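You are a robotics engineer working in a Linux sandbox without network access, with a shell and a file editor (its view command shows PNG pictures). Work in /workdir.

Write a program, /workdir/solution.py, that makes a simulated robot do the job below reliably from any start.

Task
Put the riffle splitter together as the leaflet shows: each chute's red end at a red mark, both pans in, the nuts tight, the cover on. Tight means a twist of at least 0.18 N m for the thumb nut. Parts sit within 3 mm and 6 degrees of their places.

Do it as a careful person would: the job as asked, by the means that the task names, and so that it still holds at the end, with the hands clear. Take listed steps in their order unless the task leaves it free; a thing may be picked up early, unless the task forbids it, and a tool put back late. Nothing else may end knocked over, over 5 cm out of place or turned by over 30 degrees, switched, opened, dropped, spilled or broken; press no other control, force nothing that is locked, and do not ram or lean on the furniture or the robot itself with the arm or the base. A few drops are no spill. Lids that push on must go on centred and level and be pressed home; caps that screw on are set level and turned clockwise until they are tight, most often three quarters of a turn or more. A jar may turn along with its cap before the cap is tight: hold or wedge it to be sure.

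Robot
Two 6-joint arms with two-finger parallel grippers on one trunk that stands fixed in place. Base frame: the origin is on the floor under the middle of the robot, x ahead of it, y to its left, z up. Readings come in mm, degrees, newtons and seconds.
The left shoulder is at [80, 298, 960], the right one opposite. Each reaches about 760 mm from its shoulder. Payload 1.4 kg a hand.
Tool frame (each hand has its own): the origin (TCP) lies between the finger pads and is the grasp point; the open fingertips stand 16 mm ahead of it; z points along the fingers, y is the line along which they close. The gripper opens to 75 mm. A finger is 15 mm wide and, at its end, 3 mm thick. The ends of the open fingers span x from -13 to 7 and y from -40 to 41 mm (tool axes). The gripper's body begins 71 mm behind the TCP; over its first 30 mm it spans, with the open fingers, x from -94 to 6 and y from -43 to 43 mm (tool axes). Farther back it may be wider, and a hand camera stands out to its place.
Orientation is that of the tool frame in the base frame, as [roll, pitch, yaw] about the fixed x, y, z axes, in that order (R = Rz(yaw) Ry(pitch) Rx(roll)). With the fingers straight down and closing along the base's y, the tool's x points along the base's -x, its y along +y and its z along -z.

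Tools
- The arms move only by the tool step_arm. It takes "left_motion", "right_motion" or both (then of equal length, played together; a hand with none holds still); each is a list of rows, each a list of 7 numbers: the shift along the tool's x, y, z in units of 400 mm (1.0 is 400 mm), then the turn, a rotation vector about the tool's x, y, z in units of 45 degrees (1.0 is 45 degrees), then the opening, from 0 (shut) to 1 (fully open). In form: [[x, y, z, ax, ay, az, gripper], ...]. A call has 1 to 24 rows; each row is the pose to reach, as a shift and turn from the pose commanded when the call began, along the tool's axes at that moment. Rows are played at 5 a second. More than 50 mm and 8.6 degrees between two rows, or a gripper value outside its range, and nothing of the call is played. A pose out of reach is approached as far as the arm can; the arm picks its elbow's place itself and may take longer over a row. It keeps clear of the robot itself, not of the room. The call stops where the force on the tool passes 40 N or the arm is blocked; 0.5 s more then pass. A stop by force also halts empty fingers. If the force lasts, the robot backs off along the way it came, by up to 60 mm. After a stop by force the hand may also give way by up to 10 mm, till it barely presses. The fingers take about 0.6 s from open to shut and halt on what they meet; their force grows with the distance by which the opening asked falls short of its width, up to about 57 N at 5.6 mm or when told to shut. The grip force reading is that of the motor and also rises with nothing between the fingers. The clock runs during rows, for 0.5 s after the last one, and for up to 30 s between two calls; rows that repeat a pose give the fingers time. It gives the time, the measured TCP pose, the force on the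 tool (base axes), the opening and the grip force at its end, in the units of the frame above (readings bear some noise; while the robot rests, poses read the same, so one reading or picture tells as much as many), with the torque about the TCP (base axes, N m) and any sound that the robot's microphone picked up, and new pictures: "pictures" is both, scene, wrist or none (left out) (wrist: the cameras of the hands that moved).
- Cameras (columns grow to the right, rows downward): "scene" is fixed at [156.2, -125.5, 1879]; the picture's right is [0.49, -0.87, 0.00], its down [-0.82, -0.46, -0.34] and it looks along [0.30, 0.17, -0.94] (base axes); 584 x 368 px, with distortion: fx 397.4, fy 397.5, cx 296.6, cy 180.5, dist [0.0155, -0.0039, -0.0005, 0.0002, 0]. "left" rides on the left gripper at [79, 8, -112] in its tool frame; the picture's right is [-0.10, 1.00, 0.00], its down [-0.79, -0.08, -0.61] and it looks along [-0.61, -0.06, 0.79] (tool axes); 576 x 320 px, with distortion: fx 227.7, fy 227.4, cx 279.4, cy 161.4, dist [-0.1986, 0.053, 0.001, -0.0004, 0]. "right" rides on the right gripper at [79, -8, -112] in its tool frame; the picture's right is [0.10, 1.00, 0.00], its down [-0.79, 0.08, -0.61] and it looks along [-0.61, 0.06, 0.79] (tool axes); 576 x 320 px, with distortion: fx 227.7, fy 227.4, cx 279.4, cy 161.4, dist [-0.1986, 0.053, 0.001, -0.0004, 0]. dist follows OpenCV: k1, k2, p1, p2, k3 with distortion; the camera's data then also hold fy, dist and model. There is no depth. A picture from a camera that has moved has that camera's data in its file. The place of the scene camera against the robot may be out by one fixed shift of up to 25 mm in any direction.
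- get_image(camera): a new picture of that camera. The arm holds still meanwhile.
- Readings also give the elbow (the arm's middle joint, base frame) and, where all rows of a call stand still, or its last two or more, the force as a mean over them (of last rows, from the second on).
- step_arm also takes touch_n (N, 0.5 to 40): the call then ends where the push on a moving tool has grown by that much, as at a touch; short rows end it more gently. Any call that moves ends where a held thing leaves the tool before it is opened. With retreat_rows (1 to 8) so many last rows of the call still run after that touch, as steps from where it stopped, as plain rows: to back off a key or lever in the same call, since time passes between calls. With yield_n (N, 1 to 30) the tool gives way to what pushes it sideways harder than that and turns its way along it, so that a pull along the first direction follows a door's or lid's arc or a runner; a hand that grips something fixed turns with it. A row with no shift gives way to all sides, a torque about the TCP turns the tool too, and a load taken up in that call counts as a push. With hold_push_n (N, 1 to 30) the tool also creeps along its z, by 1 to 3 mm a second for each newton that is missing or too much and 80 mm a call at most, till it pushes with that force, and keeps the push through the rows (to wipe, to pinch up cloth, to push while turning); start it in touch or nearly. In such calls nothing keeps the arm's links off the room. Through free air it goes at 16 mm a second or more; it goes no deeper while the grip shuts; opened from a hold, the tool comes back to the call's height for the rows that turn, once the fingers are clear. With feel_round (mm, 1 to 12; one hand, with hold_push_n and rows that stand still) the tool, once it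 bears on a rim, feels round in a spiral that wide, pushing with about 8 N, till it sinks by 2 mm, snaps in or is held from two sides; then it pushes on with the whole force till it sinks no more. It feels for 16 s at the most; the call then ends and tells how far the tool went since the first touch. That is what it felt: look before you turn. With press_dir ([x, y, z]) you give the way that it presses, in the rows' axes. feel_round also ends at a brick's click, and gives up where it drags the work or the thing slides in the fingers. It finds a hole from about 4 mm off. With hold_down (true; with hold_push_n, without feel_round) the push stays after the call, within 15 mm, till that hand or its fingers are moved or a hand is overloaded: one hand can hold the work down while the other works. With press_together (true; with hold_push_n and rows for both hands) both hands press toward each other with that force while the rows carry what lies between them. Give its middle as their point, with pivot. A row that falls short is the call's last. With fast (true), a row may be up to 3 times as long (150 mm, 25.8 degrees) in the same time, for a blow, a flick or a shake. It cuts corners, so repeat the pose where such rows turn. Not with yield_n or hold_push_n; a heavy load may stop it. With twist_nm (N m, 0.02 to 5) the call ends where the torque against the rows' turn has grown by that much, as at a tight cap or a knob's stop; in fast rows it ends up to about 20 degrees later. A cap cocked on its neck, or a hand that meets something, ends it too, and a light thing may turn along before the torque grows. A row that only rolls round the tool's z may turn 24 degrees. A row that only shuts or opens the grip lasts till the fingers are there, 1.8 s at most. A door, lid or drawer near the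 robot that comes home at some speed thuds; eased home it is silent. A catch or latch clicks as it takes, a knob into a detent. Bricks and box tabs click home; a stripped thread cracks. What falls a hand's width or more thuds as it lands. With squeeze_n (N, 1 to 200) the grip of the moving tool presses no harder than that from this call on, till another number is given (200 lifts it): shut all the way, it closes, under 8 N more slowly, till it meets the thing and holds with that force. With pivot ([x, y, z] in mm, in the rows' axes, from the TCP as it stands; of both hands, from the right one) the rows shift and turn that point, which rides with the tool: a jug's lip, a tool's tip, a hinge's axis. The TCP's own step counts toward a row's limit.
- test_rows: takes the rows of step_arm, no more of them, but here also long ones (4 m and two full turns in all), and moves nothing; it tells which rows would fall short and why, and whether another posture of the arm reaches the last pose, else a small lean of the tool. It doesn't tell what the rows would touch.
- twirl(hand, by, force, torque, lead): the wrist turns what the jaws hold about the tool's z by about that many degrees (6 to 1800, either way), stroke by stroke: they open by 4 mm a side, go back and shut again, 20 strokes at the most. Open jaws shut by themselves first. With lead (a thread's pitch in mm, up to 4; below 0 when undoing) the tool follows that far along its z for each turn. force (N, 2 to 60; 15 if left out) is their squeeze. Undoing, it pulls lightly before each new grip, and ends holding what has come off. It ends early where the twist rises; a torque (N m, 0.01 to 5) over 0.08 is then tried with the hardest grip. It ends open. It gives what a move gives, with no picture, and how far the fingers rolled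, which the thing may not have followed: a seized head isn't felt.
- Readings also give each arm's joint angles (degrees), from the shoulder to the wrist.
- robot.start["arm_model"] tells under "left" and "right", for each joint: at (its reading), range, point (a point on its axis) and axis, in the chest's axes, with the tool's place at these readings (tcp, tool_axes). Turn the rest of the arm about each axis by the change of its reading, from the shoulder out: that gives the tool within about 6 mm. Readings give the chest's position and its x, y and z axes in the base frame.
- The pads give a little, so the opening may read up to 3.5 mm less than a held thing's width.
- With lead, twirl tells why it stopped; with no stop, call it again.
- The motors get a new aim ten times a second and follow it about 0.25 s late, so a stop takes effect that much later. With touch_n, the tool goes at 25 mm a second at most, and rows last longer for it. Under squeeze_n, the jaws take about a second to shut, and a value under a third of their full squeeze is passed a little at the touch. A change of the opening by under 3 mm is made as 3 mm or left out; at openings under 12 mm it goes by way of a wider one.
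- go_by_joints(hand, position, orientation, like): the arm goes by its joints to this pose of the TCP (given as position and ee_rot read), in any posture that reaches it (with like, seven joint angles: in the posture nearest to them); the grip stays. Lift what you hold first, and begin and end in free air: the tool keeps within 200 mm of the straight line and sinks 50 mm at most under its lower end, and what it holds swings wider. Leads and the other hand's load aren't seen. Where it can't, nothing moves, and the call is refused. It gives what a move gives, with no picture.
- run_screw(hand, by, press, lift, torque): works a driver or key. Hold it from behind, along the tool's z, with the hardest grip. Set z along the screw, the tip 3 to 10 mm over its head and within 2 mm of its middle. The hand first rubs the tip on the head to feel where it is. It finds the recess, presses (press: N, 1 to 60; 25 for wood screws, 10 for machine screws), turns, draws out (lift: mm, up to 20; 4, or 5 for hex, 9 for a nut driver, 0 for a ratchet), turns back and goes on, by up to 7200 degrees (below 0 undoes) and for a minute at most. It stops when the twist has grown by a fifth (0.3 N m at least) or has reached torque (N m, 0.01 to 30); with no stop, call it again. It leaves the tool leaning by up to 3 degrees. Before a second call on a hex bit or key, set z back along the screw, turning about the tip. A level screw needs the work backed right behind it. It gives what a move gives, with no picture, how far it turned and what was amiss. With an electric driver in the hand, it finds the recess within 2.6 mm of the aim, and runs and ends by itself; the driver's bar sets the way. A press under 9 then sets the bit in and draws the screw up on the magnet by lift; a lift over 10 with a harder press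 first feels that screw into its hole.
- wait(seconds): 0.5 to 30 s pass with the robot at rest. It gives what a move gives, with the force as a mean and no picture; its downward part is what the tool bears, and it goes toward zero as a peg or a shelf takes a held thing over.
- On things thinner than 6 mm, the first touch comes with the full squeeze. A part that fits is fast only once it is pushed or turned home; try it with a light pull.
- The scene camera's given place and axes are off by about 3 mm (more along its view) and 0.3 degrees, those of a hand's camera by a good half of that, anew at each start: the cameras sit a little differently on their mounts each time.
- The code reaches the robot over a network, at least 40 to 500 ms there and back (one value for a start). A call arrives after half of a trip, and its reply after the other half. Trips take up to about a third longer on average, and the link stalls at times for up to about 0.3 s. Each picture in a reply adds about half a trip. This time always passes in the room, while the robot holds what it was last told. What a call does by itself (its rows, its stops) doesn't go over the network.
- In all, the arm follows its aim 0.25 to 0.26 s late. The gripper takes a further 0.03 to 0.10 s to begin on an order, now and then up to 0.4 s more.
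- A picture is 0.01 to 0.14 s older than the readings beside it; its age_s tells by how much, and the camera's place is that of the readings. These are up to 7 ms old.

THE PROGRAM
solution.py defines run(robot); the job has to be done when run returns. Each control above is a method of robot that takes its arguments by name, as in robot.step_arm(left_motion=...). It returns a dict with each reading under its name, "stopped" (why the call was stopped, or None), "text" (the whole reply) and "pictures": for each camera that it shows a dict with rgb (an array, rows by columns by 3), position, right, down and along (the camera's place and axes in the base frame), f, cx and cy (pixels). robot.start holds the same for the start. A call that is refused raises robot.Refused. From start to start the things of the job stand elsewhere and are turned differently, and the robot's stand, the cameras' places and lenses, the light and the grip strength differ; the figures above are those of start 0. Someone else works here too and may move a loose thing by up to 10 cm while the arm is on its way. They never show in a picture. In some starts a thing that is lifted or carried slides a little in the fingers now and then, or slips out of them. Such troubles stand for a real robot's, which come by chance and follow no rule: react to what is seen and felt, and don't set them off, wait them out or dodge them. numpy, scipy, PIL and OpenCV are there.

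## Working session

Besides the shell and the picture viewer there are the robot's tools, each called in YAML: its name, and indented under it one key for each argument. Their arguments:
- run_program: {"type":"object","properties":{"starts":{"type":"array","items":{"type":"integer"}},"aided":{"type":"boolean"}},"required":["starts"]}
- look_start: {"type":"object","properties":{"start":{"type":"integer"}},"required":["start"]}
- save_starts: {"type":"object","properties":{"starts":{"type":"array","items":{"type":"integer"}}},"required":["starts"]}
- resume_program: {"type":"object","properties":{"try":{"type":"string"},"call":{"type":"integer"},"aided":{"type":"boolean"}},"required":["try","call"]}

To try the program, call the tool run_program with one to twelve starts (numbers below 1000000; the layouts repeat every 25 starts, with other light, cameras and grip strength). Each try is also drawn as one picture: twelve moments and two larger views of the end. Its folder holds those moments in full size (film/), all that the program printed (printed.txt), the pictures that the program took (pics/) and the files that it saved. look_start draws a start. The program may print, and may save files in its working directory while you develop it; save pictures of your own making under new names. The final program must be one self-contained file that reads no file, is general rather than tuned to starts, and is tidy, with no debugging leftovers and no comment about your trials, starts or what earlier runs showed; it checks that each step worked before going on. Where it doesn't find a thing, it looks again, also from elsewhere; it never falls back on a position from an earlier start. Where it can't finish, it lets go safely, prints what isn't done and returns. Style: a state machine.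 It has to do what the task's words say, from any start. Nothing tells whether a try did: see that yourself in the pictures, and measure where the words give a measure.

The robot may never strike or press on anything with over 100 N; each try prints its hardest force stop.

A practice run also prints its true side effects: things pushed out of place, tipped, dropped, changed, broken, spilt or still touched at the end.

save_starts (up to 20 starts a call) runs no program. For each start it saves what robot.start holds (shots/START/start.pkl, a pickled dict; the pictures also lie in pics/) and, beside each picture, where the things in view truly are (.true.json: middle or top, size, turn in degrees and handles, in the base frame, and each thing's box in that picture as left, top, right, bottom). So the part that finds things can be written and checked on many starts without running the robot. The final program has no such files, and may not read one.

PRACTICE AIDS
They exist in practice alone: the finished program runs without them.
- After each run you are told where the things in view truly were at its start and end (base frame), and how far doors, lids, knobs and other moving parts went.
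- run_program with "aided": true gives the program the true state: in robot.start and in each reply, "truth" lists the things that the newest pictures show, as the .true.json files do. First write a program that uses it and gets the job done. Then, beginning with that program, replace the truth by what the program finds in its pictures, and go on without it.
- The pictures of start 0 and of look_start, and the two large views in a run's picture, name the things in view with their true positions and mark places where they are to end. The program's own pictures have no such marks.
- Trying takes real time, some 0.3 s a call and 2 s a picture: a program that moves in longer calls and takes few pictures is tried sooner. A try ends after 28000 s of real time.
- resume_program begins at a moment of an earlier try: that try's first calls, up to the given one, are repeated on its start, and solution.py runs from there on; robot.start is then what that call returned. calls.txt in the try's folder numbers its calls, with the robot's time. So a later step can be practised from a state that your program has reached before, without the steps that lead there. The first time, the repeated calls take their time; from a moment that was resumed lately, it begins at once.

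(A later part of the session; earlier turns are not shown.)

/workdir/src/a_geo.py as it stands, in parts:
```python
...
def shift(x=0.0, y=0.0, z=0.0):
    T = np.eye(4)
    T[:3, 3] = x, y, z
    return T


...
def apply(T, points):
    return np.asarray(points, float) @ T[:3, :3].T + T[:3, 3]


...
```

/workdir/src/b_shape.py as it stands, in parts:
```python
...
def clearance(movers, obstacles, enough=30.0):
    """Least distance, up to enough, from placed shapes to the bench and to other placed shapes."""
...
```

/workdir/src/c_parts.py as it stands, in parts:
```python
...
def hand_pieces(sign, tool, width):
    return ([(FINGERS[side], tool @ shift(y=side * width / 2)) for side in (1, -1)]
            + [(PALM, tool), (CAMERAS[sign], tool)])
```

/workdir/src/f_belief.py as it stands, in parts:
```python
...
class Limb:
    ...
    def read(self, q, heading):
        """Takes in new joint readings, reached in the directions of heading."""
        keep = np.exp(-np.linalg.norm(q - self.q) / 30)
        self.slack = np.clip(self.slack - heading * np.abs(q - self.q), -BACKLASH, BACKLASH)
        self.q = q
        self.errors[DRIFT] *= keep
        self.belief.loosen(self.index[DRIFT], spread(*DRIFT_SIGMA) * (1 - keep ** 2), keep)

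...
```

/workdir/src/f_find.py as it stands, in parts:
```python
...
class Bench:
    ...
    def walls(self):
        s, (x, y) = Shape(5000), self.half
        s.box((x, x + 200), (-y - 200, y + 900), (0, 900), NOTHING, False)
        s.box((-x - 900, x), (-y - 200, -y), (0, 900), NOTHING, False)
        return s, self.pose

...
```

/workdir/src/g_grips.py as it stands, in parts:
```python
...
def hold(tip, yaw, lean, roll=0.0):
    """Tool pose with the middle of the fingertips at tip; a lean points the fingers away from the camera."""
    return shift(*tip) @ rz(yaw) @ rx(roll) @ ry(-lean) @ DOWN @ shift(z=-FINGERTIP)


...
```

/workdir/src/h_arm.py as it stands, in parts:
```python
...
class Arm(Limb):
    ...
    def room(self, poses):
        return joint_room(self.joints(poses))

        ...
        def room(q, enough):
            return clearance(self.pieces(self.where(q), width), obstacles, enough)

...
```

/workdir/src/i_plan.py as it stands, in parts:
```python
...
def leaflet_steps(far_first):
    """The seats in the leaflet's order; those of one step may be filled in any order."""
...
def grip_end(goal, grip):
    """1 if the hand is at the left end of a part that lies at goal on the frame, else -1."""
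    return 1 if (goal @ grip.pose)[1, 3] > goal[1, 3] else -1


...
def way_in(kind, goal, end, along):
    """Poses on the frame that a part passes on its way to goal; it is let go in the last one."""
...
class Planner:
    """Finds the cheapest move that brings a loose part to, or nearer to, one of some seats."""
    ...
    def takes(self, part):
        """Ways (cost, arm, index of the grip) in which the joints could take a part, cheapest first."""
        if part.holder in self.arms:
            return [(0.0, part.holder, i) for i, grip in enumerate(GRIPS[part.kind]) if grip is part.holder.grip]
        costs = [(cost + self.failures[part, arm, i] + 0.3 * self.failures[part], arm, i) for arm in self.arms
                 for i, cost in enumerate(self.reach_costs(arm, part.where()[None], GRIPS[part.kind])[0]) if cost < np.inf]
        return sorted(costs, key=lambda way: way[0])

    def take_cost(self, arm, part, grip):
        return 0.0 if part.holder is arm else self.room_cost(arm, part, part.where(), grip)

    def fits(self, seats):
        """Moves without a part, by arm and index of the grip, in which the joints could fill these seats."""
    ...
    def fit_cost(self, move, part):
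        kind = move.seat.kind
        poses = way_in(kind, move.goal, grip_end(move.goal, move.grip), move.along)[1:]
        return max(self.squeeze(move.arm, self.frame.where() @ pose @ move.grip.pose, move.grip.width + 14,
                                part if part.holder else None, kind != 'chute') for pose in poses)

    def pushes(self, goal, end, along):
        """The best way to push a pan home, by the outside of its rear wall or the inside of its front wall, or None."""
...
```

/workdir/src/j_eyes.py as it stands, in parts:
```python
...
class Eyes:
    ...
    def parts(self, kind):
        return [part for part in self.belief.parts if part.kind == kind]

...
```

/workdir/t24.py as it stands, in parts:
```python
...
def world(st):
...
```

```bash
cd /workdir; cat > t27.py <<'E'
exec(open('/workdir/t24.py').read().split("if __name__")[0])
def gd(g): 
    T=g.pose; tip=apply(T,[0,0,16]); return 'tip%s lean%d'%(tip[:2].round(),np.degrees(np.arcsin(abs(T[2,0]))))
for st in (1,3,4,14,24):
    E=world(st); P=Planner(E.arms,E.frame,E.bench,Counter()); seats=leaflet_steps(True)[0][:1]; fits=P.fits(seats); p=E.parts('pan')[0]
    print(st,[(e,(lambda w:w and (round(w.cost,1),w.arm.side,w.place[:3,3]))(P.pushes(seats[0].poses[0],e,78))) for e in (1,-1)])
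    o=Counter()
    for (a,i),ms in fits.items():
        for m in ms:
            if m.goal[0,0]>0 and m.grip.pose[0,0]<0: o[a.side[0],m.along,grip_end(m.goal,m.grip),bool(P.fit_cost(m,p)<np.inf)]+=1
    print(dict(o))
for st in (7,9,10,14,19,22):
    E=world(st); P=Planner(E.arms,E.frame,E.bench,Counter())
    for p in E.parts('nut'):
        tk=P.takes(p); a=E.arms[1]; G=GRIPS['nut']
        rooms=[(round(float(a.room(p.pose@g.pose)),1),round(float(a.room(shift(z=36)@p.pose@g.pose)),1),gd(g),round(min(clearance(hand_pieces(-1,p.pose@g.pose,g.opening)[2:],E.belief.walls+[(q.shape,q.pose) for q in E.belief.parts if q is not p]),99))) for g in G]
        print(st,p.pose[:2,3].round(),round(np.linalg.norm(p.pose[:2,3]-(60,-300))),len(tk),sum(P.take_cost(a,p,G[i])<np.inf for c,a,i in tk),sorted(rooms)[-1],max([r for r in rooms if r[3]>3]))
E
python t27.py
```

```text
1 [(1, (np.float64(3.3), 'right', array([ 70.2, -82. ,  38. ]))), (-1, (np.float64(2.4), 'right', array([ 61.2, -87. ,  33. ])))]
{('l', 0.0, 1, False): 12, ('l', 78.0, 1, False): 18, ('r', 0.0, 1, False): 14, ('r', 78.0, 1, False): 10, ('r', 0.0, -1, False): 18, ('r', 78.0, -1, False): 15, ('r', 78.0, -1, True): 4}
3 [(1, (np.float64(2.8), 'left', array([61.2, 87. , 33. ]))), (-1, (np.float64(0.1), 'right', array([ 61.2, -87. ,  33. ])))]
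{('l', 0.0, 1, False): 10, ('l', 78.0, 1, False): 14, ('r', 0.0, 1, False): 11, ('r', 78.0, 1, False): 2, ('r', 0.0, -1, False): 19, ('r', 78.0, -1, False): 15, ('r', 78.0, -1, True): 8}
4 [(1, None), (-1, (np.float64(1.0), 'right', array([ 61.2, -87. ,  33. ])))]
{('l', 0.0, 1, False): 9, ('r', 0.0, -1, False): 12, ('r', 78.0, -1, False): 14, ('r', 78.0, -1, True): 1}
14 [(1, None), (-1, (np.float64(1.1), 'right', array([ 61.2, -87. ,  33. ])))]
{('l', 0.0, 1, False): 17, ('l', 0.0, -1, False): 9, ('l', 78.0, -1, False): 2, ('r', 0.0, 1, False): 3, ('r', 0.0, -1, False): 16, ('r', 78.0, -1, False): 15, ('r', 78.0, -1, True): 6}
24 [(1, None), (-1, (np.float64(0.1), 'right', array([ 61.2, -87. ,  33. ])))]
{('l', 0.0, 1, False): 12, ('l', 0.0, -1, False): 5, ('r', 0.0, 1, False): 1, ('r', 0.0, -1, False): 16, ('r', 78.0, -1, False): 15, ('r', 78.0, -1, True): 6}
7 [ 629. -344.] 571 42 25 (22.7, 22.7, 'tip[5. 0.] lean50', 1) (20.9, 20.9, 'tip[ 4. -3.] lean50', 6)
7 [ 690. -332.] 631 20 0 (15.2, 15.1, 'tip[5. 0.] lean50', -3) (-0.5, -2.0, 'tip[3. 3.] lean46', 5)
9 [ 684. -338.] 625 23 13 (16.4, 16.3, 'tip[5. 0.] lean50', -3) (14.3, 14.2, 'tip[5. 0.] lean46', 6)
9 [ 732. -395.] 679 4 0 (6.2, 6.1, 'tip[ 5. -1.] lean50', -5) (-99.0, -99.0, 'tip[4. 4.] lean50', 6)
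10 [ 734. -317.] 674 4 0 (7.5, 7.5, 'tip[5. 0.] lean50', -10) (-99.0, -99.0, 'tip[3. 4.] lean50', 6)
10 [ 655. -339.] 597 34 26 (20.1, 20.1, 'tip[5. 0.] lean50', 3) (18.3, 18.2, 'tip[5. 0.] lean46', 5)
14 [ 707. -237.] 650 13 0 (12.4, 12.3, 'tip[5. 0.] lean50', -8) (-99.0, -99.0, 'tip[3. 4.] lean50', 6)
19 [ 689. -222.] 634 19 3 (15.0, 14.9, 'tip[0. 5.] lean50', -9) (9.8, 9.5, 'tip[-2.  4.] lean46', 5)
22 [ 693. -249.] 635 17 7 (14.7, 14.6, 'tip[5. 0.] lean50', -3) (11.0, 10.8, 'tip[ 4. -1.] lean46', 5)
22 [ 745. -258.] 686 2 0 (4.1, 4.0, 'tip[5. 0.] lean50', -9) (-99.0, -99.0, 'tip[4. 4.] lean50', 6)
```

```bash
cd /workdir; cat > t27.py <<'E'
exec(open('/workdir/t24.py').read().split("if __name__")[0])
def hits(E,a,tool,w,skip=None):
    o=[]
    for nm,pc in zip(('f','f','palm','cam'),hand_pieces(a.sign,tool,w)):
        for n,ob in [('wall',E.belief.walls[0]),('leaf',E.belief.walls[1])]+[(q.kind,(q.shape,q.pose)) for q in E.belief.parts if q is not skip]:
            c=clearance([(pc[0],shift(z=100)@pc[1])],[(ob[0],shift(z=100)@ob[1])],6)
            if c<(1.5 if nm=='f' else 4): o.append('%s-%s%d'%(nm,n,c))
    return o
for st in (1,3,4,14,24):
    E=world(st); a=E.arms[0]; goal=leaflet_steps(True)[0][0].poses[0]; print(st)
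    for along in (40,60,78,86):
        o=[]
        for g in GRIPS['pan']:
            if g.fitting and grip_end(goal,g)==1 and g.pose[0,0]<0:
                T=[E.frame.pose@p@g.pose for p in way_in('pan',goal,1,along)]; r=min(a.room(t) for t in T)
                if r>3: o.append((len(h:=sorted(set(hits(E,a,T[1],16)+hits(E,a,T[2],16)))),int(apply(g.pose,[0,0,16])[0]),round(np.degrees(np.arcsin(abs(g.pose[2,0])))),h))
        print('  ',along,sorted(o)[:3])
for st in (7,9,10,14,22):
    E=world(st); a=E.arms[1]; p=max(E.parts('nut'),key=lambda p:p.pose[0,3])
    for roll in (0,10,20):
        o=[]
        for yaw,lean,r in product(range(0,360,10),range(-60,51,5),{roll,-roll}):
            T=p.pose@rz(yaw)@hold((lean/10,0,4+abs(lean)/8+roll/5),0,lean,r)
            if a.room(T)>2 and clearance(hand_pieces(-1,T,36)[2:],E.belief.walls+[(q.shape,q.pose) for q in E.belief.parts if q is not p and q.kind!='hopper'],5)>4: o.append((round(float(a.room(T))),yaw,lean,r))
        print(st,roll,len(o),sorted(o)[-3:])
E
python t27.py
```

```text
1
   40 [(3, 20, 38, ['f-frame1', 'palm-frame-12', 'palm-frame-5']), (4, 0, 30, ['f-frame-1', 'f-frame-5', 'palm-frame-10', 'palm-frame-4']), (4, 0, 52, ['f-frame-1', 'f-frame-2', 'f-frame-7', 'palm-frame-25'])]
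   60 [(1, 0, 30, ['palm-frame-5']), (1, 20, 30, ['palm-frame0']), (2, 12, 30, ['palm-frame-1', 'palm-frame0'])]
   78 [(1, 0, 22, ['f-chute0']), (1, 12, 30, ['f-chute0']), (1, 20, 30, ['f-chute-1'])]
   86 [(1, 0, 22, ['f-chute-4']), (1, 12, 22, ['f-chute-4']), (1, 12, 30, ['f-chute-5'])]
3
   40 [(3, 20, 38, ['f-frame1', 'palm-frame-12', 'palm-frame-5']), (4, 0, 52, ['f-frame-1', 'f-frame-2', 'f-frame-7', 'palm-frame-25']), (4, 12, 38, ['f-frame-1', 'f-frame-4', 'palm-frame-15', 'palm-frame-6'])]
   60 [(2, 12, 38, ['palm-frame-6', 'palm-frame-7']), (2, 20, 38, ['palm-frame-1', 'palm-frame-6']), (2, 20, 45, ['palm-frame-12', 'palm-frame-7'])]
   78 [(2, 0, 30, ['palm-frame-4', 'palm-frame0']), (2, 12, 38, ['palm-frame-2', 'palm-frame-6']), (2, 12, 45, ['palm-frame-14', 'palm-frame-16'])]
   86 [(2, 0, 30, ['palm-frame-3', 'palm-frame0']), (2, 12, 38, ['palm-frame-2', 'palm-frame-6']), (2, 12, 45, ['palm-frame-13', 'palm-frame-16'])]
4
   40 [(4, 0, 52, ['f-frame-1', 'f-frame-2', 'f-frame-7', 'palm-frame-25']), (4, 20, 45, ['f-frame-1', 'f-frame0', 'palm-frame-11', 'palm-frame-19']), (4, 20, 52, ['f-frame-6', 'f-frame0', 'palm-frame-16', 'palm-frame-24'])]
   60 [(2, 12, 38, ['palm-frame-6', 'palm-frame-7']), (2, 12, 45, ['palm-frame-12', 'palm-frame-18']), (2, 12, 52, ['palm-frame-18', 'palm-frame-24'])]
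   78 [(2, 12, 38, ['palm-frame-2', 'palm-frame-6']), (2, 12, 45, ['palm-frame-14', 'palm-frame-16']), (2, 12, 52, ['palm-frame-20', 'palm-frame-22'])]
   86 [(2, 12, 38, ['palm-frame-2', 'palm-frame-6']), (2, 12, 45, ['palm-frame-13', 'palm-frame-16']), (2, 12, 52, ['palm-frame-18', 'palm-frame-21'])]
14
   40 [(1, 20, 30, ['palm-frame0']), (3, 20, 38, ['f-frame1', 'palm-frame-12', 'palm-frame-5']), (4, 0, 22, ['f-frame-1', 'f-frame0', 'palm-frame-5', 'palm-frame0'])]
   60 [(1, 0, 30, ['palm-frame-5']), (1, 20, 30, ['palm-frame0']), (2, 0, 22, ['palm-frame-2', 'palm-frame0'])]
   78 [(0, 0, 22, []), (0, 12, 22, []), (0, 12, 30, [])]
   86 [(0, 0, 22, []), (0, 12, 22, []), (0, 12, 30, [])]
24
   40 [(3, 20, 38, ['f-frame1', 'palm-frame-12', 'palm-frame-5']), (4, 12, 38, ['f-frame-1', 'f-frame-4', 'palm-frame-15', 'palm-frame-6']), (4, 20, 45, ['f-frame-1', 'f-frame0', 'palm-frame-11', 'palm-frame-19'])]
   60 [(2, 12, 38, ['palm-frame-6', 'palm-frame-7']), (2, 20, 38, ['palm-frame-1', 'palm-frame-6']), (2, 20, 45, ['palm-frame-12', 'palm-frame-7'])]
   78 [(2, 0, 30, ['palm-frame-4', 'palm-frame0']), (2, 12, 38, ['palm-frame-2', 'palm-frame-6']), (2, 12, 45, ['palm-frame-14', 'palm-frame-16'])]
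   86 [(2, 0, 30, ['palm-frame-3', 'palm-frame0']), (2, 12, 38, ['palm-frame-2', 'palm-frame-6']), (2, 12, 45, ['palm-frame-13', 'palm-frame-16'])]
7 0 1 [(3, 40, 45, 0)]
7 10 18 [(13, 330, 45, 10), (13, 340, 45, 10), (13, 350, 45, 10)]
7 20 38 [(15, 320, 45, 20), (15, 330, 45, 20), (15, 340, 45, 20)]
9 0 0 []
9 10 1 [(2, 10, 45, -10)]
9 20 6 [(6, 30, 45, -20), (6, 40, 50, -20), (7, 20, 45, -20)]
10 0 0 []
10 10 0 []
10 20 0 []
14 0 0 []
14 10 0 []
14 20 3 [(4, 240, -30, 20), (4, 340, 35, 20), (7, 60, 50, -20)]
22 0 0 []
22 10 0 []
22 20 2 [(2, 320, 45, 20), (4, 50, 50, -20)]
```

run_program:
  starts: [11,12,14,15,16,17,18,19,20,21,23,24]

```text
start 11: the program ran to its end; ended at 80 s after 22 calls; force stops 0; side effects: none; picture: runs/017_start11/film.png
truly, at the start (base frame, mm): splitter frame middle [499.0, -72.0, 805.0], turned 99.0 degrees; chute middle [388.0, 131.0, 765.0], turned -82.0 degrees; chute middle [409.0, 192.0, 765.0], turned 71.0 degrees; chute middle [398.0, 236.0, 765.0], turned 94.0 degrees; chute middle [399.0, 282.0, 765.0], turned -83.0 degrees; chute middle [387.0, 353.0, 765.0], turned 40.0 degrees; chute middle [472.0, 125.0, 765.0], turned -83.0 degrees; chute middle [557.0, 120.0, 765.0], turned -118.0 degrees; chute middle [497.0, 229.0, 765.0], turned -132.0 degrees; chute middle [495.0, 282.0, 765.0], turned -82.0 degrees; chute middle [460.0, 380.0, 765.0], turned -53.0 degrees; catch pan middle [575.0, 244.0, 761.0], turned -88.0 degrees; catch pan middle [674.0, 256.0, 761.0], turned -101.0 degrees; hopper middle [414.0, -402.0, 763.0], turned -85.0 degrees; dust cover middle [543.0, -370.0, 756.0], turned -90.0 degrees; thumb nut middle [676.0, -335.0, 748.0], turned -102.0 degrees
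truly, at the end (base frame, mm): splitter frame middle [499.0, -72.0, 805.0], turned 99.0 degrees; chute middle [388.0, 131.0, 765.0], turned -82.0 degrees; chute middle [409.0, 192.0, 765.0], turned 71.0 degrees; chute middle [398.0, 236.0, 765.0], turned 94.0 degrees; chute middle [399.0, 282.0, 765.0], turned -83.0 degrees; chute middle [387.0, 353.0, 765.0], turned 40.0 degrees; chute middle [472.0, 125.0, 765.0], turned -83.0 degrees; chute middle [557.0, 120.0, 765.0], turned -118.0 degrees; chute middle [497.0, 229.0, 765.0], turned -132.0 degrees; chute middle [495.0, 282.0, 765.0], turned -82.0 degrees; chute middle [460.0, 380.0, 765.0], turned -53.0 degrees; catch pan middle [575.0, 244.0, 761.0], turned -88.0 degrees; catch pan middle [674.0, 256.0, 761.0], turned -101.0 degrees; hopper middle [414.0, -402.0, 763.0], turned -85.0 degrees; dust cover middle [543.0, -370.0, 756.0], turned -90.0 degrees; thumb nut middle [676.0, -335.0, 748.0], turned -102.0 degrees

start 12: the program ran to its end; ended at 90 s after 21 calls; force stops 0; side effects: none; picture: runs/017_start12/film.png
truly, at the start (base frame, mm): splitter frame middle [499.0, -46.0, 805.0], turned -81.0 degrees; chute middle [400.0, 133.0, 765.0], turned -92.0 degrees; chute middle [403.0, 212.0, 765.0], turned 105.0 degrees; chute middle [338.0, 178.0, 765.0], turned -175.0 degrees; chute middle [376.0, 284.0, 765.0], turned -80.0 degrees; chute middle [394.0, 346.0, 765.0], turned 75.0 degrees; chute middle [482.0, 142.0, 765.0], turned -96.0 degrees; chute middle [496.0, 184.0, 765.0], turned 96.0 degrees; chute middle [494.0, 218.0, 765.0], turned -92.0 degrees; chute middle [498.0, 303.0, 765.0], turned -155.0 degrees; chute middle [460.0, 377.0, 765.0], turned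 -43.0 degrees; catch pan middle [578.0, 255.0, 761.0], turned -85.0 degrees; catch pan middle [715.0, 249.0, 761.0], turned -73.0 degrees; hopper middle [401.0, -436.0, 763.0], turned -92.0 degrees; dust cover middle [544.0, -501.0, 756.0], turned 86.0 degrees; thumb nut middle [554.0, -235.0, 748.0], turned 88.0 degrees
truly, at the end (base frame, mm): splitter frame middle [499.0, -46.0, 805.0], turned -81.0 degrees; chute middle [400.0, 133.0, 765.0], turned -92.0 degrees; chute middle [403.0, 212.0, 765.0], turned 105.0 degrees; chute middle [338.0, 178.0, 765.0], turned -175.0 degrees; chute middle [376.0, 284.0, 765.0], turned -80.0 degrees; chute middle [394.0, 346.0, 765.0], turned 75.0 degrees; chute middle [482.0, 142.0, 765.0], turned -96.0 degrees; chute middle [496.0, 184.0, 765.0], turned 96.0 degrees; chute middle [494.0, 218.0, 765.0], turned -92.0 degrees; chute middle [498.0, 303.0, 765.0], turned -155.0 degrees; chute middle [460.0, 377.0, 765.0], turned -43.0 degrees; catch pan middle [578.0, 255.0, 761.0], turned -85.0 degrees; catch pan middle [715.0, 249.0, 761.0], turned -73.0 degrees; hopper middle [401.0, -436.0, 763.0], turned -92.0 degrees; dust cover middle [544.0, -501.0, 756.0], turned 86.0 degrees; thumb nut middle [554.0, -235.0, 748.0], turned 88.0 degrees

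start 14: the program ran to its end; ended at 82 s after 21 calls; force stops 0; side effects: none; picture: runs/017_start14/film.png
truly, at the start (base frame, mm): splitter frame middle [505.0, 12.0, 805.0], turned -94.0 degrees; chute middle [393.0, 193.0, 765.0], turned -110.0 degrees; chute middle [399.0, 238.0, 765.0], turned 90.0 degrees; chute middle [390.0, 291.0, 765.0], turned 71.0 degrees; chute middle [405.0, 390.0, 765.0], turned 81.0 degrees; chute middle [438.0, 439.0, 765.0], turned -104.0 degrees; chute middle [489.0, 226.0, 765.0], turned -167.0 degrees; chute middle [580.0, 206.0, 765.0], turned 75.0 degrees; chute middle [492.0, 334.0, 765.0], turned -83.0 degrees; chute middle [467.0, 288.0, 765.0], turned -62.0 degrees; chute middle [372.0, 489.0, 765.0], turned 91.0 degrees; catch pan middle [568.0, 340.0, 761.0], turned -90.0 degrees; catch pan middle [675.0, 401.0, 761.0], turned -110.0 degrees; hopper middle [367.0, -343.0, 763.0], turned 103.0 degrees; dust cover middle [567.0, -275.0, 756.0], turned -107.0 degrees; thumb nut middle [707.0, -237.0, 748.0], turned 98.0 degrees
truly, at the end (base frame, mm): splitter frame middle [505.0, 12.0, 805.0], turned -94.0 degrees; chute middle [393.0, 193.0, 765.0], turned -110.0 degrees; chute middle [399.0, 238.0, 765.0], turned 90.0 degrees; chute middle [390.0, 291.0, 765.0], turned 71.0 degrees; chute middle [405.0, 390.0, 765.0], turned 81.0 degrees; chute middle [438.0, 439.0, 765.0], turned -104.0 degrees; chute middle [489.0, 226.0, 765.0], turned -167.0 degrees; chute middle [580.0, 206.0, 765.0], turned 75.0 degrees; chute middle [492.0, 334.0, 765.0], turned -83.0 degrees; chute middle [467.0, 288.0, 765.0], turned -62.0 degrees; chute middle [372.0, 489.0, 765.0], turned 91.0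 degrees; catch pan middle [568.0, 340.0, 761.0], turned -90.0 degrees; catch pan middle [675.0, 401.0, 761.0], turned -110.0 degrees; hopper middle [367.0, -343.0, 763.0], turned 103.0 degrees; dust cover middle [567.0, -275.0, 756.0], turned -107.0 degrees; thumb nut middle [707.0, -237.0, 748.0], turned 98.0 degrees

start 15: the program ran to its end; ended at 87 s after 24 calls; force stops 0; side effects: none; picture: runs/017_start15/film.png
truly, at the start (base frame, mm): splitter frame middle [484.0, -81.0, 805.0], turned -86.0 degrees; chute middle [419.0, 122.0, 765.0], turned -106.0 degrees; chute middle [371.0, 169.0, 765.0], turned 82.0 degrees; chute middle [391.0, 214.0, 765.0], turned 98.0 degrees; chute middle [396.0, 273.0, 765.0], turned 83.0 degrees; chute middle [357.0, 345.0, 765.0], turned -162.0 degrees; chute middle [490.0, 111.0, 765.0], turned -152.0 degrees; chute middle [476.0, 189.0, 765.0], turned 88.0 degrees; chute middle [471.0, 219.0, 765.0], turned -91.0 degrees; chute middle [468.0, 308.0, 765.0], turned -151.0 degrees; chute middle [566.0, 342.0, 765.0], turned -134.0 degrees; catch pan middle [558.0, 216.0, 761.0], turned -91.0 degrees; catch pan middle [663.0, 307.0, 761.0], turned 100.0 degrees; hopper middle [402.0, -395.0, 763.0], turned -82.0 degrees; dust cover middle [534.0, -368.0, 756.0], turned -90.0 degrees; thumb nut middle [651.0, -322.0, 748.0], turned 108.0 degrees
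truly, at the end (base frame, mm): splitter frame middle [484.0, -81.0, 805.0], turned -86.0 degrees; chute middle [419.0, 122.0, 765.0], turned -106.0 degrees; chute middle [371.0, 169.0, 765.0], turned 82.0 degrees; chute middle [391.0, 214.0, 765.0], turned 98.0 degrees; chute middle [396.0, 273.0, 765.0], turned 83.0 degrees; chute middle [357.0, 345.0, 765.0], turned -162.0 degrees; chute middle [490.0, 111.0, 765.0], turned -152.0 degrees; chute middle [476.0, 189.0, 765.0], turned 88.0 degrees; chute middle [471.0, 219.0, 765.0], turned -91.0 degrees; chute middle [468.0, 308.0, 765.0], turned -151.0 degrees; chute middle [566.0, 342.0, 765.0], turned -134.0 degrees; catch pan middle [558.0, 216.0, 761.0], turned -91.0 degrees; catch pan middle [663.0, 307.0, 761.0], turned 100.0 degrees; hopper middle [402.0, -395.0, 763.0], turned -82.0 degrees; dust cover middle [534.0, -368.0, 756.0], turned -90.0 degrees; thumb nut middle [651.0, -322.0, 748.0], turned 108.0 degrees

start 16: the program ran to its end; ended at 75 s after 21 calls; force stops 0; side effects: none; picture: runs/017_start16/film.png
truly, at the start (base frame, mm): splitter frame middle [517.0, 39.0, 805.0], turned -93.0 degrees; chute middle [371.0, 228.0, 765.0], turned -92.0 degrees; chute middle [374.0, 279.0, 765.0], turned -14.0 degrees; chute middle [379.0, 338.0, 765.0], turned 100.0 degrees; chute middle [396.0, 414.0, 765.0], turned -89.0 degrees; chute middle [357.0, 468.0, 765.0], turned -144.0 degrees; chute middle [459.0, 244.0, 765.0], turned -76.0 degrees; chute middle [471.0, 287.0, 765.0], turned 89.0 degrees; chute middle [472.0, 325.0, 765.0], turned -90.0 degrees; chute middle [506.0, 422.0, 765.0], turned -77.0 degrees; chute middle [534.0, 474.0, 765.0], turned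 -112.0 degrees; catch pan middle [575.0, 292.0, 761.0], turned -97.0 degrees; catch pan middle [701.0, 362.0, 761.0], turned -112.0 degrees; hopper middle [421.0, -276.0, 763.0], turned 94.0 degrees; dust cover middle [543.0, -270.0, 756.0], turned -90.0 degrees; thumb nut middle [655.0, -285.0, 748.0], turned 9.0 degrees
truly, at the end (base frame, mm): splitter frame middle [517.0, 39.0, 805.0], turned -93.0 degrees; chute middle [371.0, 228.0, 765.0], turned -92.0 degrees; chute middle [374.0, 279.0, 765.0], turned -14.0 degrees; chute middle [379.0, 338.0, 765.0], turned 100.0 degrees; chute middle [396.0, 414.0, 765.0], turned -89.0 degrees; chute middle [357.0, 468.0, 765.0], turned -144.0 degrees; chute middle [459.0, 244.0, 765.0], turned -76.0 degrees; chute middle [471.0, 287.0, 765.0], turned 89.0 degrees; chute middle [472.0, 325.0, 765.0], turned -90.0 degrees; chute middle [506.0, 422.0, 765.0], turned -77.0 degrees; chute middle [534.0, 474.0, 765.0], turned -112.0 degrees; catch pan middle [575.0, 292.0, 761.0], turned -97.0 degrees; catch pan middle [701.0, 362.0, 761.0], turned -112.0 degrees; hopper middle [421.0, -276.0, 763.0], turned 94.0 degrees; dust cover middle [543.0, -270.0, 756.0], turned -90.0 degrees; thumb nut middle [655.0, -285.0, 748.0], turned 9.0 degrees

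start 17: the program ran to its end; ended at 80 s after 21 calls; force stops 0; side effects: none; picture: runs/017_start17/film.png
truly, at the start (base frame, mm): splitter frame middle [488.0, -43.0, 805.0], turned 84.0 degrees; chute middle [373.0, 151.0, 765.0], turned -88.0 degrees; chute middle [382.0, 188.0, 765.0], turned 89.0 degrees; chute middle [372.0, 272.0, 765.0], turned -82.0 degrees; chute middle [405.0, 316.0, 765.0], turned 110.0 degrees; chute middle [409.0, 373.0, 765.0], turned 111.0 degrees; chute middle [447.0, 133.0, 765.0], turned -86.0 degrees; chute middle [469.0, 178.0, 765.0], turned 96.0 degrees; chute middle [471.0, 231.0, 765.0], turned -59.0 degrees; chute middle [473.0, 310.0, 765.0], turned -88.0 degrees; chute middle [516.0, 373.0, 765.0], turned 178.0 degrees; catch pan middle [559.0, 235.0, 761.0], turned -95.0 degrees; catch pan middle [684.0, 291.0, 761.0], turned 117.0 degrees; hopper middle [407.0, -411.0, 763.0], turned -90.0 degrees; dust cover middle [527.0, -462.0, 756.0], turned 89.0 degrees; thumb nut middle [701.0, -323.0, 748.0], turned 16.0 degrees
truly, at the end (base frame, mm): splitter frame middle [488.0, -43.0, 805.0], turned 84.0 degrees; chute middle [373.0, 151.0, 765.0], turned -88.0 degrees; chute middle [382.0, 188.0, 765.0], turned 89.0 degrees; chute middle [372.0, 272.0, 765.0], turned -82.0 degrees; chute middle [405.0, 316.0, 765.0], turned 110.0 degrees; chute middle [409.0, 373.0, 765.0], turned 111.0 degrees; chute middle [447.0, 133.0, 765.0], turned -86.0 degrees; chute middle [469.0, 178.0, 765.0], turned 96.0 degrees; chute middle [471.0, 231.0, 765.0], turned -59.0 degrees; chute middle [473.0, 310.0, 765.0], turned -88.0 degrees; chute middle [516.0, 373.0, 765.0], turned 178.0 degrees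; catch pan middle [559.0, 235.0, 761.0], turned -95.0 degrees; catch pan middle [684.0, 291.0, 761.0], turned 117.0 degrees; hopper middle [407.0, -411.0, 763.0], turned -90.0 degrees; dust cover middle [527.0, -462.0, 756.0], turned 89.0 degrees; thumb nut middle [701.0, -323.0, 748.0], turned 16.0 degrees

start 18: the program ran to its end; ended at 77 s after 21 calls; force stops 0; side effects: none; picture: runs/017_start18/film.png
truly, at the start (base frame, mm): splitter frame middle [477.0, -39.0, 805.0], turned -90.0 degrees; chute middle [312.0, 197.0, 765.0], turned -82.0 degrees; chute middle [391.0, 218.0, 765.0], turned 66.0 degrees; chute middle [325.0, 283.0, 765.0], turned -75.0 degrees; chute middle [313.0, 332.0, 765.0], turned 116.0 degrees; chute middle [348.0, 378.0, 765.0], turned -98.0 degrees; chute middle [465.0, 138.0, 765.0], turned -99.0 degrees; chute middle [453.0, 208.0, 765.0], turned 14.0 degrees; chute middle [388.0, 280.0, 765.0], turned 27.0 degrees; chute middle [421.0, 341.0, 765.0], turned -95.0 degrees; chute middle [391.0, 432.0, 765.0], turned 71.0 degrees; catch pan middle [518.0, 290.0, 761.0], turned -90.0 degrees; catch pan middle [648.0, 315.0, 761.0], turned 65.0 degrees; hopper middle [364.0, -380.0, 763.0], turned -92.0 degrees; dust cover middle [504.0, -322.0, 756.0], turned -88.0 degrees; thumb nut middle [639.0, -273.0, 748.0], turned -60.0 degrees
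truly, at the end (base frame, mm): splitter frame middle [477.0, -39.0, 805.0], turned -90.0 degrees; chute middle [312.0, 197.0, 765.0], turned -82.0 degrees; chute middle [391.0, 218.0, 765.0], turned 66.0 degrees; chute middle [325.0, 283.0, 765.0], turned -75.0 degrees; chute middle [313.0, 332.0, 765.0], turned 116.0 degrees; chute middle [348.0, 378.0, 765.0], turned -98.0 degrees; chute middle [465.0, 138.0, 765.0], turned -99.0 degrees; chute middle [453.0, 208.0, 765.0], turned 14.0 degrees; chute middle [388.0, 280.0, 765.0], turned 27.0 degrees; chute middle [421.0, 341.0, 765.0], turned -95.0 degrees; chute middle [391.0, 432.0, 765.0], turned 71.0 degrees; catch pan middle [518.0, 290.0, 761.0], turned -90.0 degrees; catch pan middle [648.0, 315.0, 761.0], turned 65.0 degrees; hopper middle [364.0, -380.0, 763.0], turned -92.0 degrees; dust cover middle [504.0, -322.0, 756.0], turned -88.0 degrees; thumb nut middle [639.0, -273.0, 748.0], turned -60.0 degrees

start 19: the program ran to its end; ended at 77 s after 21 calls; force stops 0; side effects: none; picture: runs/017_start19/film.png
truly, at the start (base frame, mm): splitter frame middle [478.0, 26.0, 805.0], turned -89.0 degrees; chute middle [410.0, 210.0, 765.0], turned 54.0 degrees; chute middle [365.0, 282.0, 765.0], turned 96.0 degrees; chute middle [365.0, 316.0, 765.0], turned -93.0 degrees; chute middle [393.0, 394.0, 765.0], turned -109.0 degrees; chute middle [464.0, 446.0, 765.0], turned -32.0 degrees; chute middle [613.0, 164.0, 765.0], turned 166.0 degrees; chute middle [451.0, 262.0, 765.0], turned 76.0 degrees; chute middle [435.0, 320.0, 765.0], turned -111.0 degrees; chute middle [463.0, 378.0, 765.0], turned -95.0 degrees; chute middle [413.0, 452.0, 765.0], turned -161.0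 degrees; catch pan middle [570.0, 333.0, 761.0], turned -85.0 degrees; catch pan middle [712.0, 357.0, 761.0], turned -75.0 degrees; hopper middle [411.0, -363.0, 763.0], turned 101.0 degrees; dust cover middle [560.0, -246.0, 756.0], turned -87.0 degrees; thumb nut middle [689.0, -222.0, 748.0], turned 4.0 degrees
truly, at the end (base frame, mm): splitter frame middle [478.0, 26.0, 805.0], turned -89.0 degrees; chute middle [410.0, 210.0, 765.0], turned 54.0 degrees; chute middle [365.0, 282.0, 765.0], turned 96.0 degrees; chute middle [365.0, 316.0, 765.0], turned -93.0 degrees; chute middle [393.0, 394.0, 765.0], turned -109.0 degrees; chute middle [464.0, 446.0, 765.0], turned -32.0 degrees; chute middle [613.0, 164.0, 765.0], turned 166.0 degrees; chute middle [451.0, 262.0, 765.0], turned 76.0 degrees; chute middle [435.0, 320.0, 765.0], turned -111.0 degrees; chute middle [463.0, 378.0, 765.0], turned -95.0 degrees; chute middle [413.0, 452.0, 765.0], turned -161.0 degrees; catch pan middle [570.0, 333.0, 761.0], turned -85.0 degrees; catch pan middle [712.0, 357.0, 761.0], turned -75.0 degrees; hopper middle [411.0, -363.0, 763.0], turned 101.0 degrees; dust cover middle [560.0, -246.0, 756.0], turned -87.0 degrees; thumb nut middle [689.0, -222.0, 748.0], turned 4.0 degrees
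truly, parts that move: brown sample box lid flap turns from 90 (shut) to 0 (open) degrees: 0 at the start, 0 to 0 on the way, 0 at the end

start 20: the program ran to its end; ended at 95 s after 24 calls; force stops 0; side effects: none; picture: runs/017_start20/film.png
truly, at the start (base frame, mm): splitter frame middle [485.0, -56.0, 805.0], turned 90.0 degrees; chute middle [379.0, 141.0, 765.0], turned -76.0 degrees; chute middle [408.0, 195.0, 765.0], turned 78.0 degrees; chute middle [411.0, 239.0, 765.0], turned 88.0 degrees; chute middle [370.0, 308.0, 765.0], turned -50.0 degrees; chute middle [365.0, 379.0, 765.0], turned -21.0 degrees; chute middle [473.0, 127.0, 765.0], turned -112.0 degrees; chute middle [478.0, 183.0, 765.0], turned 90.0 degrees; chute middle [478.0, 231.0, 765.0], turned -90.0 degrees; chute middle [445.0, 295.0, 765.0], turned -104.0 degrees; chute middle [445.0, 344.0, 765.0], turned 83.0 degrees; catch pan middle [559.0, 227.0, 761.0], turned -84.0 degrees; catch pan middle [682.0, 255.0, 761.0], turned -99.0 degrees; hopper middle [392.0, -435.0, 763.0], turned -93.0 degrees; dust cover middle [517.0, -328.0, 756.0], turned -89.0 degrees; thumb nut middle [683.0, -328.0, 748.0], turned -94.0 degrees
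truly, at the end (base frame, mm): splitter frame middle [485.0, -56.0, 805.0], turned 90.0 degrees; chute middle [379.0, 141.0, 765.0], turned -76.0 degrees; chute middle [408.0, 195.0, 765.0], turned 78.0 degrees; chute middle [411.0, 239.0, 765.0], turned 88.0 degrees; chute middle [370.0, 308.0, 765.0], turned -50.0 degrees; chute middle [365.0, 379.0, 765.0], turned -21.0 degrees; chute middle [473.0, 127.0, 765.0], turned -112.0 degrees; chute middle [478.0, 183.0, 765.0], turned 90.0 degrees; chute middle [478.0, 231.0, 765.0], turned -90.0 degrees; chute middle [445.0, 295.0, 765.0], turned -104.0 degrees; chute middle [445.0, 344.0, 765.0], turned 83.0 degrees; catch pan middle [559.0, 227.0, 761.0], turned -84.0 degrees; catch pan middle [682.0, 255.0, 761.0], turned -99.0 degrees; hopper middle [392.0, -435.0, 763.0], turned -93.0 degrees; dust cover middle [517.0, -328.0, 756.0], turned -89.0 degrees; thumb nut middle [683.0, -328.0, 748.0], turned -94.0 degrees

start 21: the program ran to its end; ended at 83 s after 21 calls; force stops 0; side effects: none; picture: runs/017_start21/film.png
truly, at the start (base frame, mm): splitter frame middle [527.0, 38.0, 805.0], turned -85.0 degrees; chute middle [369.0, 143.0, 765.0], turned -41.0 degrees; chute middle [376.0, 297.0, 765.0], turned 90.0 degrees; chute middle [374.0, 216.0, 765.0], turned 88.0 degrees; chute middle [411.0, 348.0, 765.0], turned 18.0 degrees; chute middle [398.0, 459.0, 765.0], turned -147.0 degrees; chute middle [440.0, 234.0, 765.0], turned 127.0 degrees; chute middle [522.0, 219.0, 765.0], turned 99.0 degrees; chute middle [445.0, 295.0, 765.0], turned -96.0 degrees; chute middle [487.0, 340.0, 765.0], turned -108.0 degrees; chute middle [533.0, 476.0, 765.0], turned 163.0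 degrees; catch pan middle [567.0, 344.0, 761.0], turned -91.0 degrees; catch pan middle [647.0, 346.0, 761.0], turned -90.0 degrees; hopper middle [416.0, -284.0, 763.0], turned -89.0 degrees; dust cover middle [560.0, -247.0, 756.0], turned -94.0 degrees; thumb nut middle [674.0, -282.0, 748.0], turned 55.0 degrees
truly, at the end (base frame, mm): splitter frame middle [527.0, 38.0, 805.0], turned -85.0 degrees; chute middle [369.0, 143.0, 765.0], turned -41.0 degrees; chute middle [376.0, 297.0, 765.0], turned 90.0 degrees; chute middle [374.0, 216.0, 765.0], turned 88.0 degrees; chute middle [411.0, 348.0, 765.0], turned 18.0 degrees; chute middle [398.0, 459.0, 765.0], turned -147.0 degrees; chute middle [440.0, 234.0, 765.0], turned 127.0 degrees; chute middle [522.0, 219.0, 765.0], turned 99.0 degrees; chute middle [445.0, 295.0, 765.0], turned -96.0 degrees; chute middle [487.0, 340.0, 765.0], turned -108.0 degrees; chute middle [533.0, 476.0, 765.0], turned 163.0 degrees; catch pan middle [567.0, 344.0, 761.0], turned -91.0 degrees; catch pan middle [647.0, 346.0, 761.0], turned -90.0 degrees; hopper middle [416.0, -284.0, 763.0], turned -89.0 degrees; dust cover middle [560.0, -247.0, 756.0], turned -94.0 degrees; thumb nut middle [674.0, -282.0, 748.0], turned 55.0 degrees

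start 23: the program ran to its end; ended at 90 s after 22 calls; force stops 0; side effects: none; picture: runs/017_start23/film.png
truly, at the start (base frame, mm): splitter frame middle [505.0, -81.0, 805.0], turned -85.0 degrees; chute middle [426.0, 102.0, 765.0], turned -82.0 degrees; chute middle [407.0, 207.0, 765.0], turned 86.0 degrees; chute middle [350.0, 123.0, 765.0], turned 40.0 degrees; chute middle [384.0, 282.0, 765.0], turned -119.0 degrees; chute middle [431.0, 380.0, 765.0], turned 14.0 degrees; chute middle [505.0, 117.0, 765.0], turned -178.0 degrees; chute middle [560.0, 101.0, 765.0], turned 113.0 degrees; chute middle [481.0, 242.0, 765.0], turned -80.0 degrees; chute middle [470.0, 293.0, 765.0], turned -101.0 degrees; chute middle [472.0, 360.0, 765.0], turned 180.0 degrees; catch pan middle [570.0, 279.0, 761.0], turned -85.0 degrees; catch pan middle [700.0, 275.0, 761.0], turned -91.0 degrees; hopper middle [386.0, -390.0, 763.0], turned -90.0 degrees; dust cover middle [534.0, -360.0, 756.0], turned -80.0 degrees; thumb nut middle [666.0, -375.0, 748.0], turned 156.0 degrees
truly, at the end (base frame, mm): splitter frame middle [505.0, -81.0, 805.0], turned -85.0 degrees; chute middle [426.0, 102.0, 765.0], turned -82.0 degrees; chute middle [407.0, 207.0, 765.0], turned 86.0 degrees; chute middle [350.0, 123.0, 765.0], turned 40.0 degrees; chute middle [384.0, 282.0, 765.0], turned -119.0 degrees; chute middle [431.0, 380.0, 765.0], turned 14.0 degrees; chute middle [505.0, 117.0, 765.0], turned -178.0 degrees; chute middle [560.0, 101.0, 765.0], turned 113.0 degrees; chute middle [481.0, 242.0, 765.0], turned -80.0 degrees; chute middle [470.0, 293.0, 765.0], turned -101.0 degrees; chute middle [472.0, 360.0, 765.0], turned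 180.0 degrees; catch pan middle [570.0, 279.0, 761.0], turned -85.0 degrees; catch pan middle [700.0, 275.0, 761.0], turned -91.0 degrees; hopper middle [386.0, -390.0, 763.0], turned -90.0 degrees; dust cover middle [534.0, -360.0, 756.0], turned -80.0 degrees; thumb nut middle [725.0, -310.0, 748.0], turned 13.0 degrees

start 24: the program ran to its end; ended at 85 s after 21 calls; force stops 0; side effects: none; picture: runs/017_start24/film.png
truly, at the start (base frame, mm): splitter frame middle [532.0, -14.0, 805.0], turned -101.0 degrees; chute middle [457.0, 169.0, 765.0], turned -85.0 degrees; chute middle [467.0, 232.0, 765.0], turned 122.0 degrees; chute middle [380.0, 333.0, 765.0], turned 166.0 degrees; chute middle [437.0, 301.0, 765.0], turned -86.0 degrees; chute middle [482.0, 386.0, 765.0], turned -31.0 degrees; chute middle [559.0, 176.0, 765.0], turned -74.0 degrees; chute middle [535.0, 222.0, 765.0], turned -66.0 degrees; chute middle [539.0, 266.0, 765.0], turned -83.0 degrees; chute middle [545.0, 319.0, 765.0], turned -49.0 degrees; chute middle [549.0, 445.0, 765.0], turned -135.0 degrees; catch pan middle [628.0, 300.0, 761.0], turned -87.0 degrees; catch pan middle [740.0, 306.0, 761.0], turned -83.0 degrees; hopper middle [443.0, -336.0, 763.0], turned -90.0 degrees; dust cover middle [566.0, -321.0, 756.0], turned 86.0 degrees; thumb nut middle [703.0, -368.0, 748.0], turned 56.0 degrees
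truly, at the end (base frame, mm): splitter frame middle [532.0, -14.0, 805.0], turned -101.0 degrees; chute middle [457.0, 169.0, 765.0], turned -85.0 degrees; chute middle [467.0, 232.0, 765.0], turned 122.0 degrees; chute middle [380.0, 333.0, 765.0], turned 166.0 degrees; chute middle [437.0, 301.0, 765.0], turned -86.0 degrees; chute middle [482.0, 386.0, 765.0], turned -31.0 degrees; chute middle [559.0, 176.0, 765.0], turned -74.0 degrees; chute middle [535.0, 222.0, 765.0], turned -66.0 degrees; chute middle [539.0, 266.0, 765.0], turned -83.0 degrees; chute middle [545.0, 319.0, 765.0], turned -49.0 degrees; chute middle [549.0, 445.0, 765.0], turned -135.0 degrees; catch pan middle [628.0, 300.0, 761.0], turned -87.0 degrees; catch pan middle [740.0, 306.0, 761.0], turned -83.0 degrees; hopper middle [443.0, -336.0, 763.0], turned -90.0 degrees; dust cover middle [566.0, -321.0, 756.0], turned 86.0 degrees; thumb nut middle [703.0, -368.0, 748.0], turned 56.0 degrees
```

```bash
cd /workdir; python cmp.py 017
```

```text
11 err 3.0/4.1 lost [] extra [('nut', 631, -426)] leaf [648. -67.] -2 652.0 back 797/806 right -634/-632 front 312 0.5 lab -54.0 gone 0  [] 
12 err 3.6/5.4 lost [] extra [('nut', 643, -430)] leaf [661. -83.] 0 652.0 back 799/786 right -631/-632 front 313 -0.2 lab 54.0 gone 0  [] 
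14 err 2.9/4.4 lost [] extra [('nut', 728, -315)] leaf [646.  76.] -2 626.0 back 792/780 right -530/-530 front 315 0.9 lab 54.0 gone 0  [] 
15 err 1.8/2.9 lost [] extra [('nut', 746, -375)] leaf [658. -71.] 0 656.0 back 803/792 right -632/-618 front 314 -0.2 lab 54.0 gone 0  [] 
16 err 2.6/7.4 lost [] extra [('nut', 542, -406)] leaf [659.  30.] 0 642.0 back 799/778 right -530/-516 front 316 -0.2 lab 54.0 gone 0  [] 
17 err 2.2/3.6 lost [] extra [('nut', 529, -314)] leaf [644. -73.] 0 644.0 back 802/796 right -629/-624 front 316 -0.2 lab -54.0 gone 0  [] 
18 err 2.1/5.7 lost [('chute', 325, 283)] extra [('nut', 589, -424)] leaf [609. -21.] 0 612.0 back 747/748 right -579/-582 front 269 0.0 lab 54.0 gone 0  ['chute'] 
19 err 2.4/3.7 lost [] extra [('nut', 651, -300)] leaf [658.  31.] 0 664.0 back 800/804 right -529/-526 front 314 0.2 lab 54.0 gone 0  [] 
20 err 3.0/4.3 lost [] extra [('nut', 627, -359)] leaf [639. -82.] 8 0 back 801/772 right -631/-580 front 310 0.1 lab -54.0 gone 0  [] 
21 err 1.9/4.0 lost [] extra [('nut', 677, -226)] leaf [657.  23.] 1 668.0 back 798/804 right -535/-518 front 317 0.6 lab 54.0 gone 0  [] 
23 err 1.6/3.2 lost [] extra [('nut', 728, -312)] leaf [653. -46.] -4 630.0 back 800/772 right -634/-610 front 317 0.1 lab 54.0 gone 0  ['chute'] 
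24 err 2.1/3.7 lost [] extra [('nut', 671, -476)] leaf [689. -26.] 3 678.0 back 846/840 right -580/-566 front 363 -0.0 lab 54.0 gone 0  [] 
```

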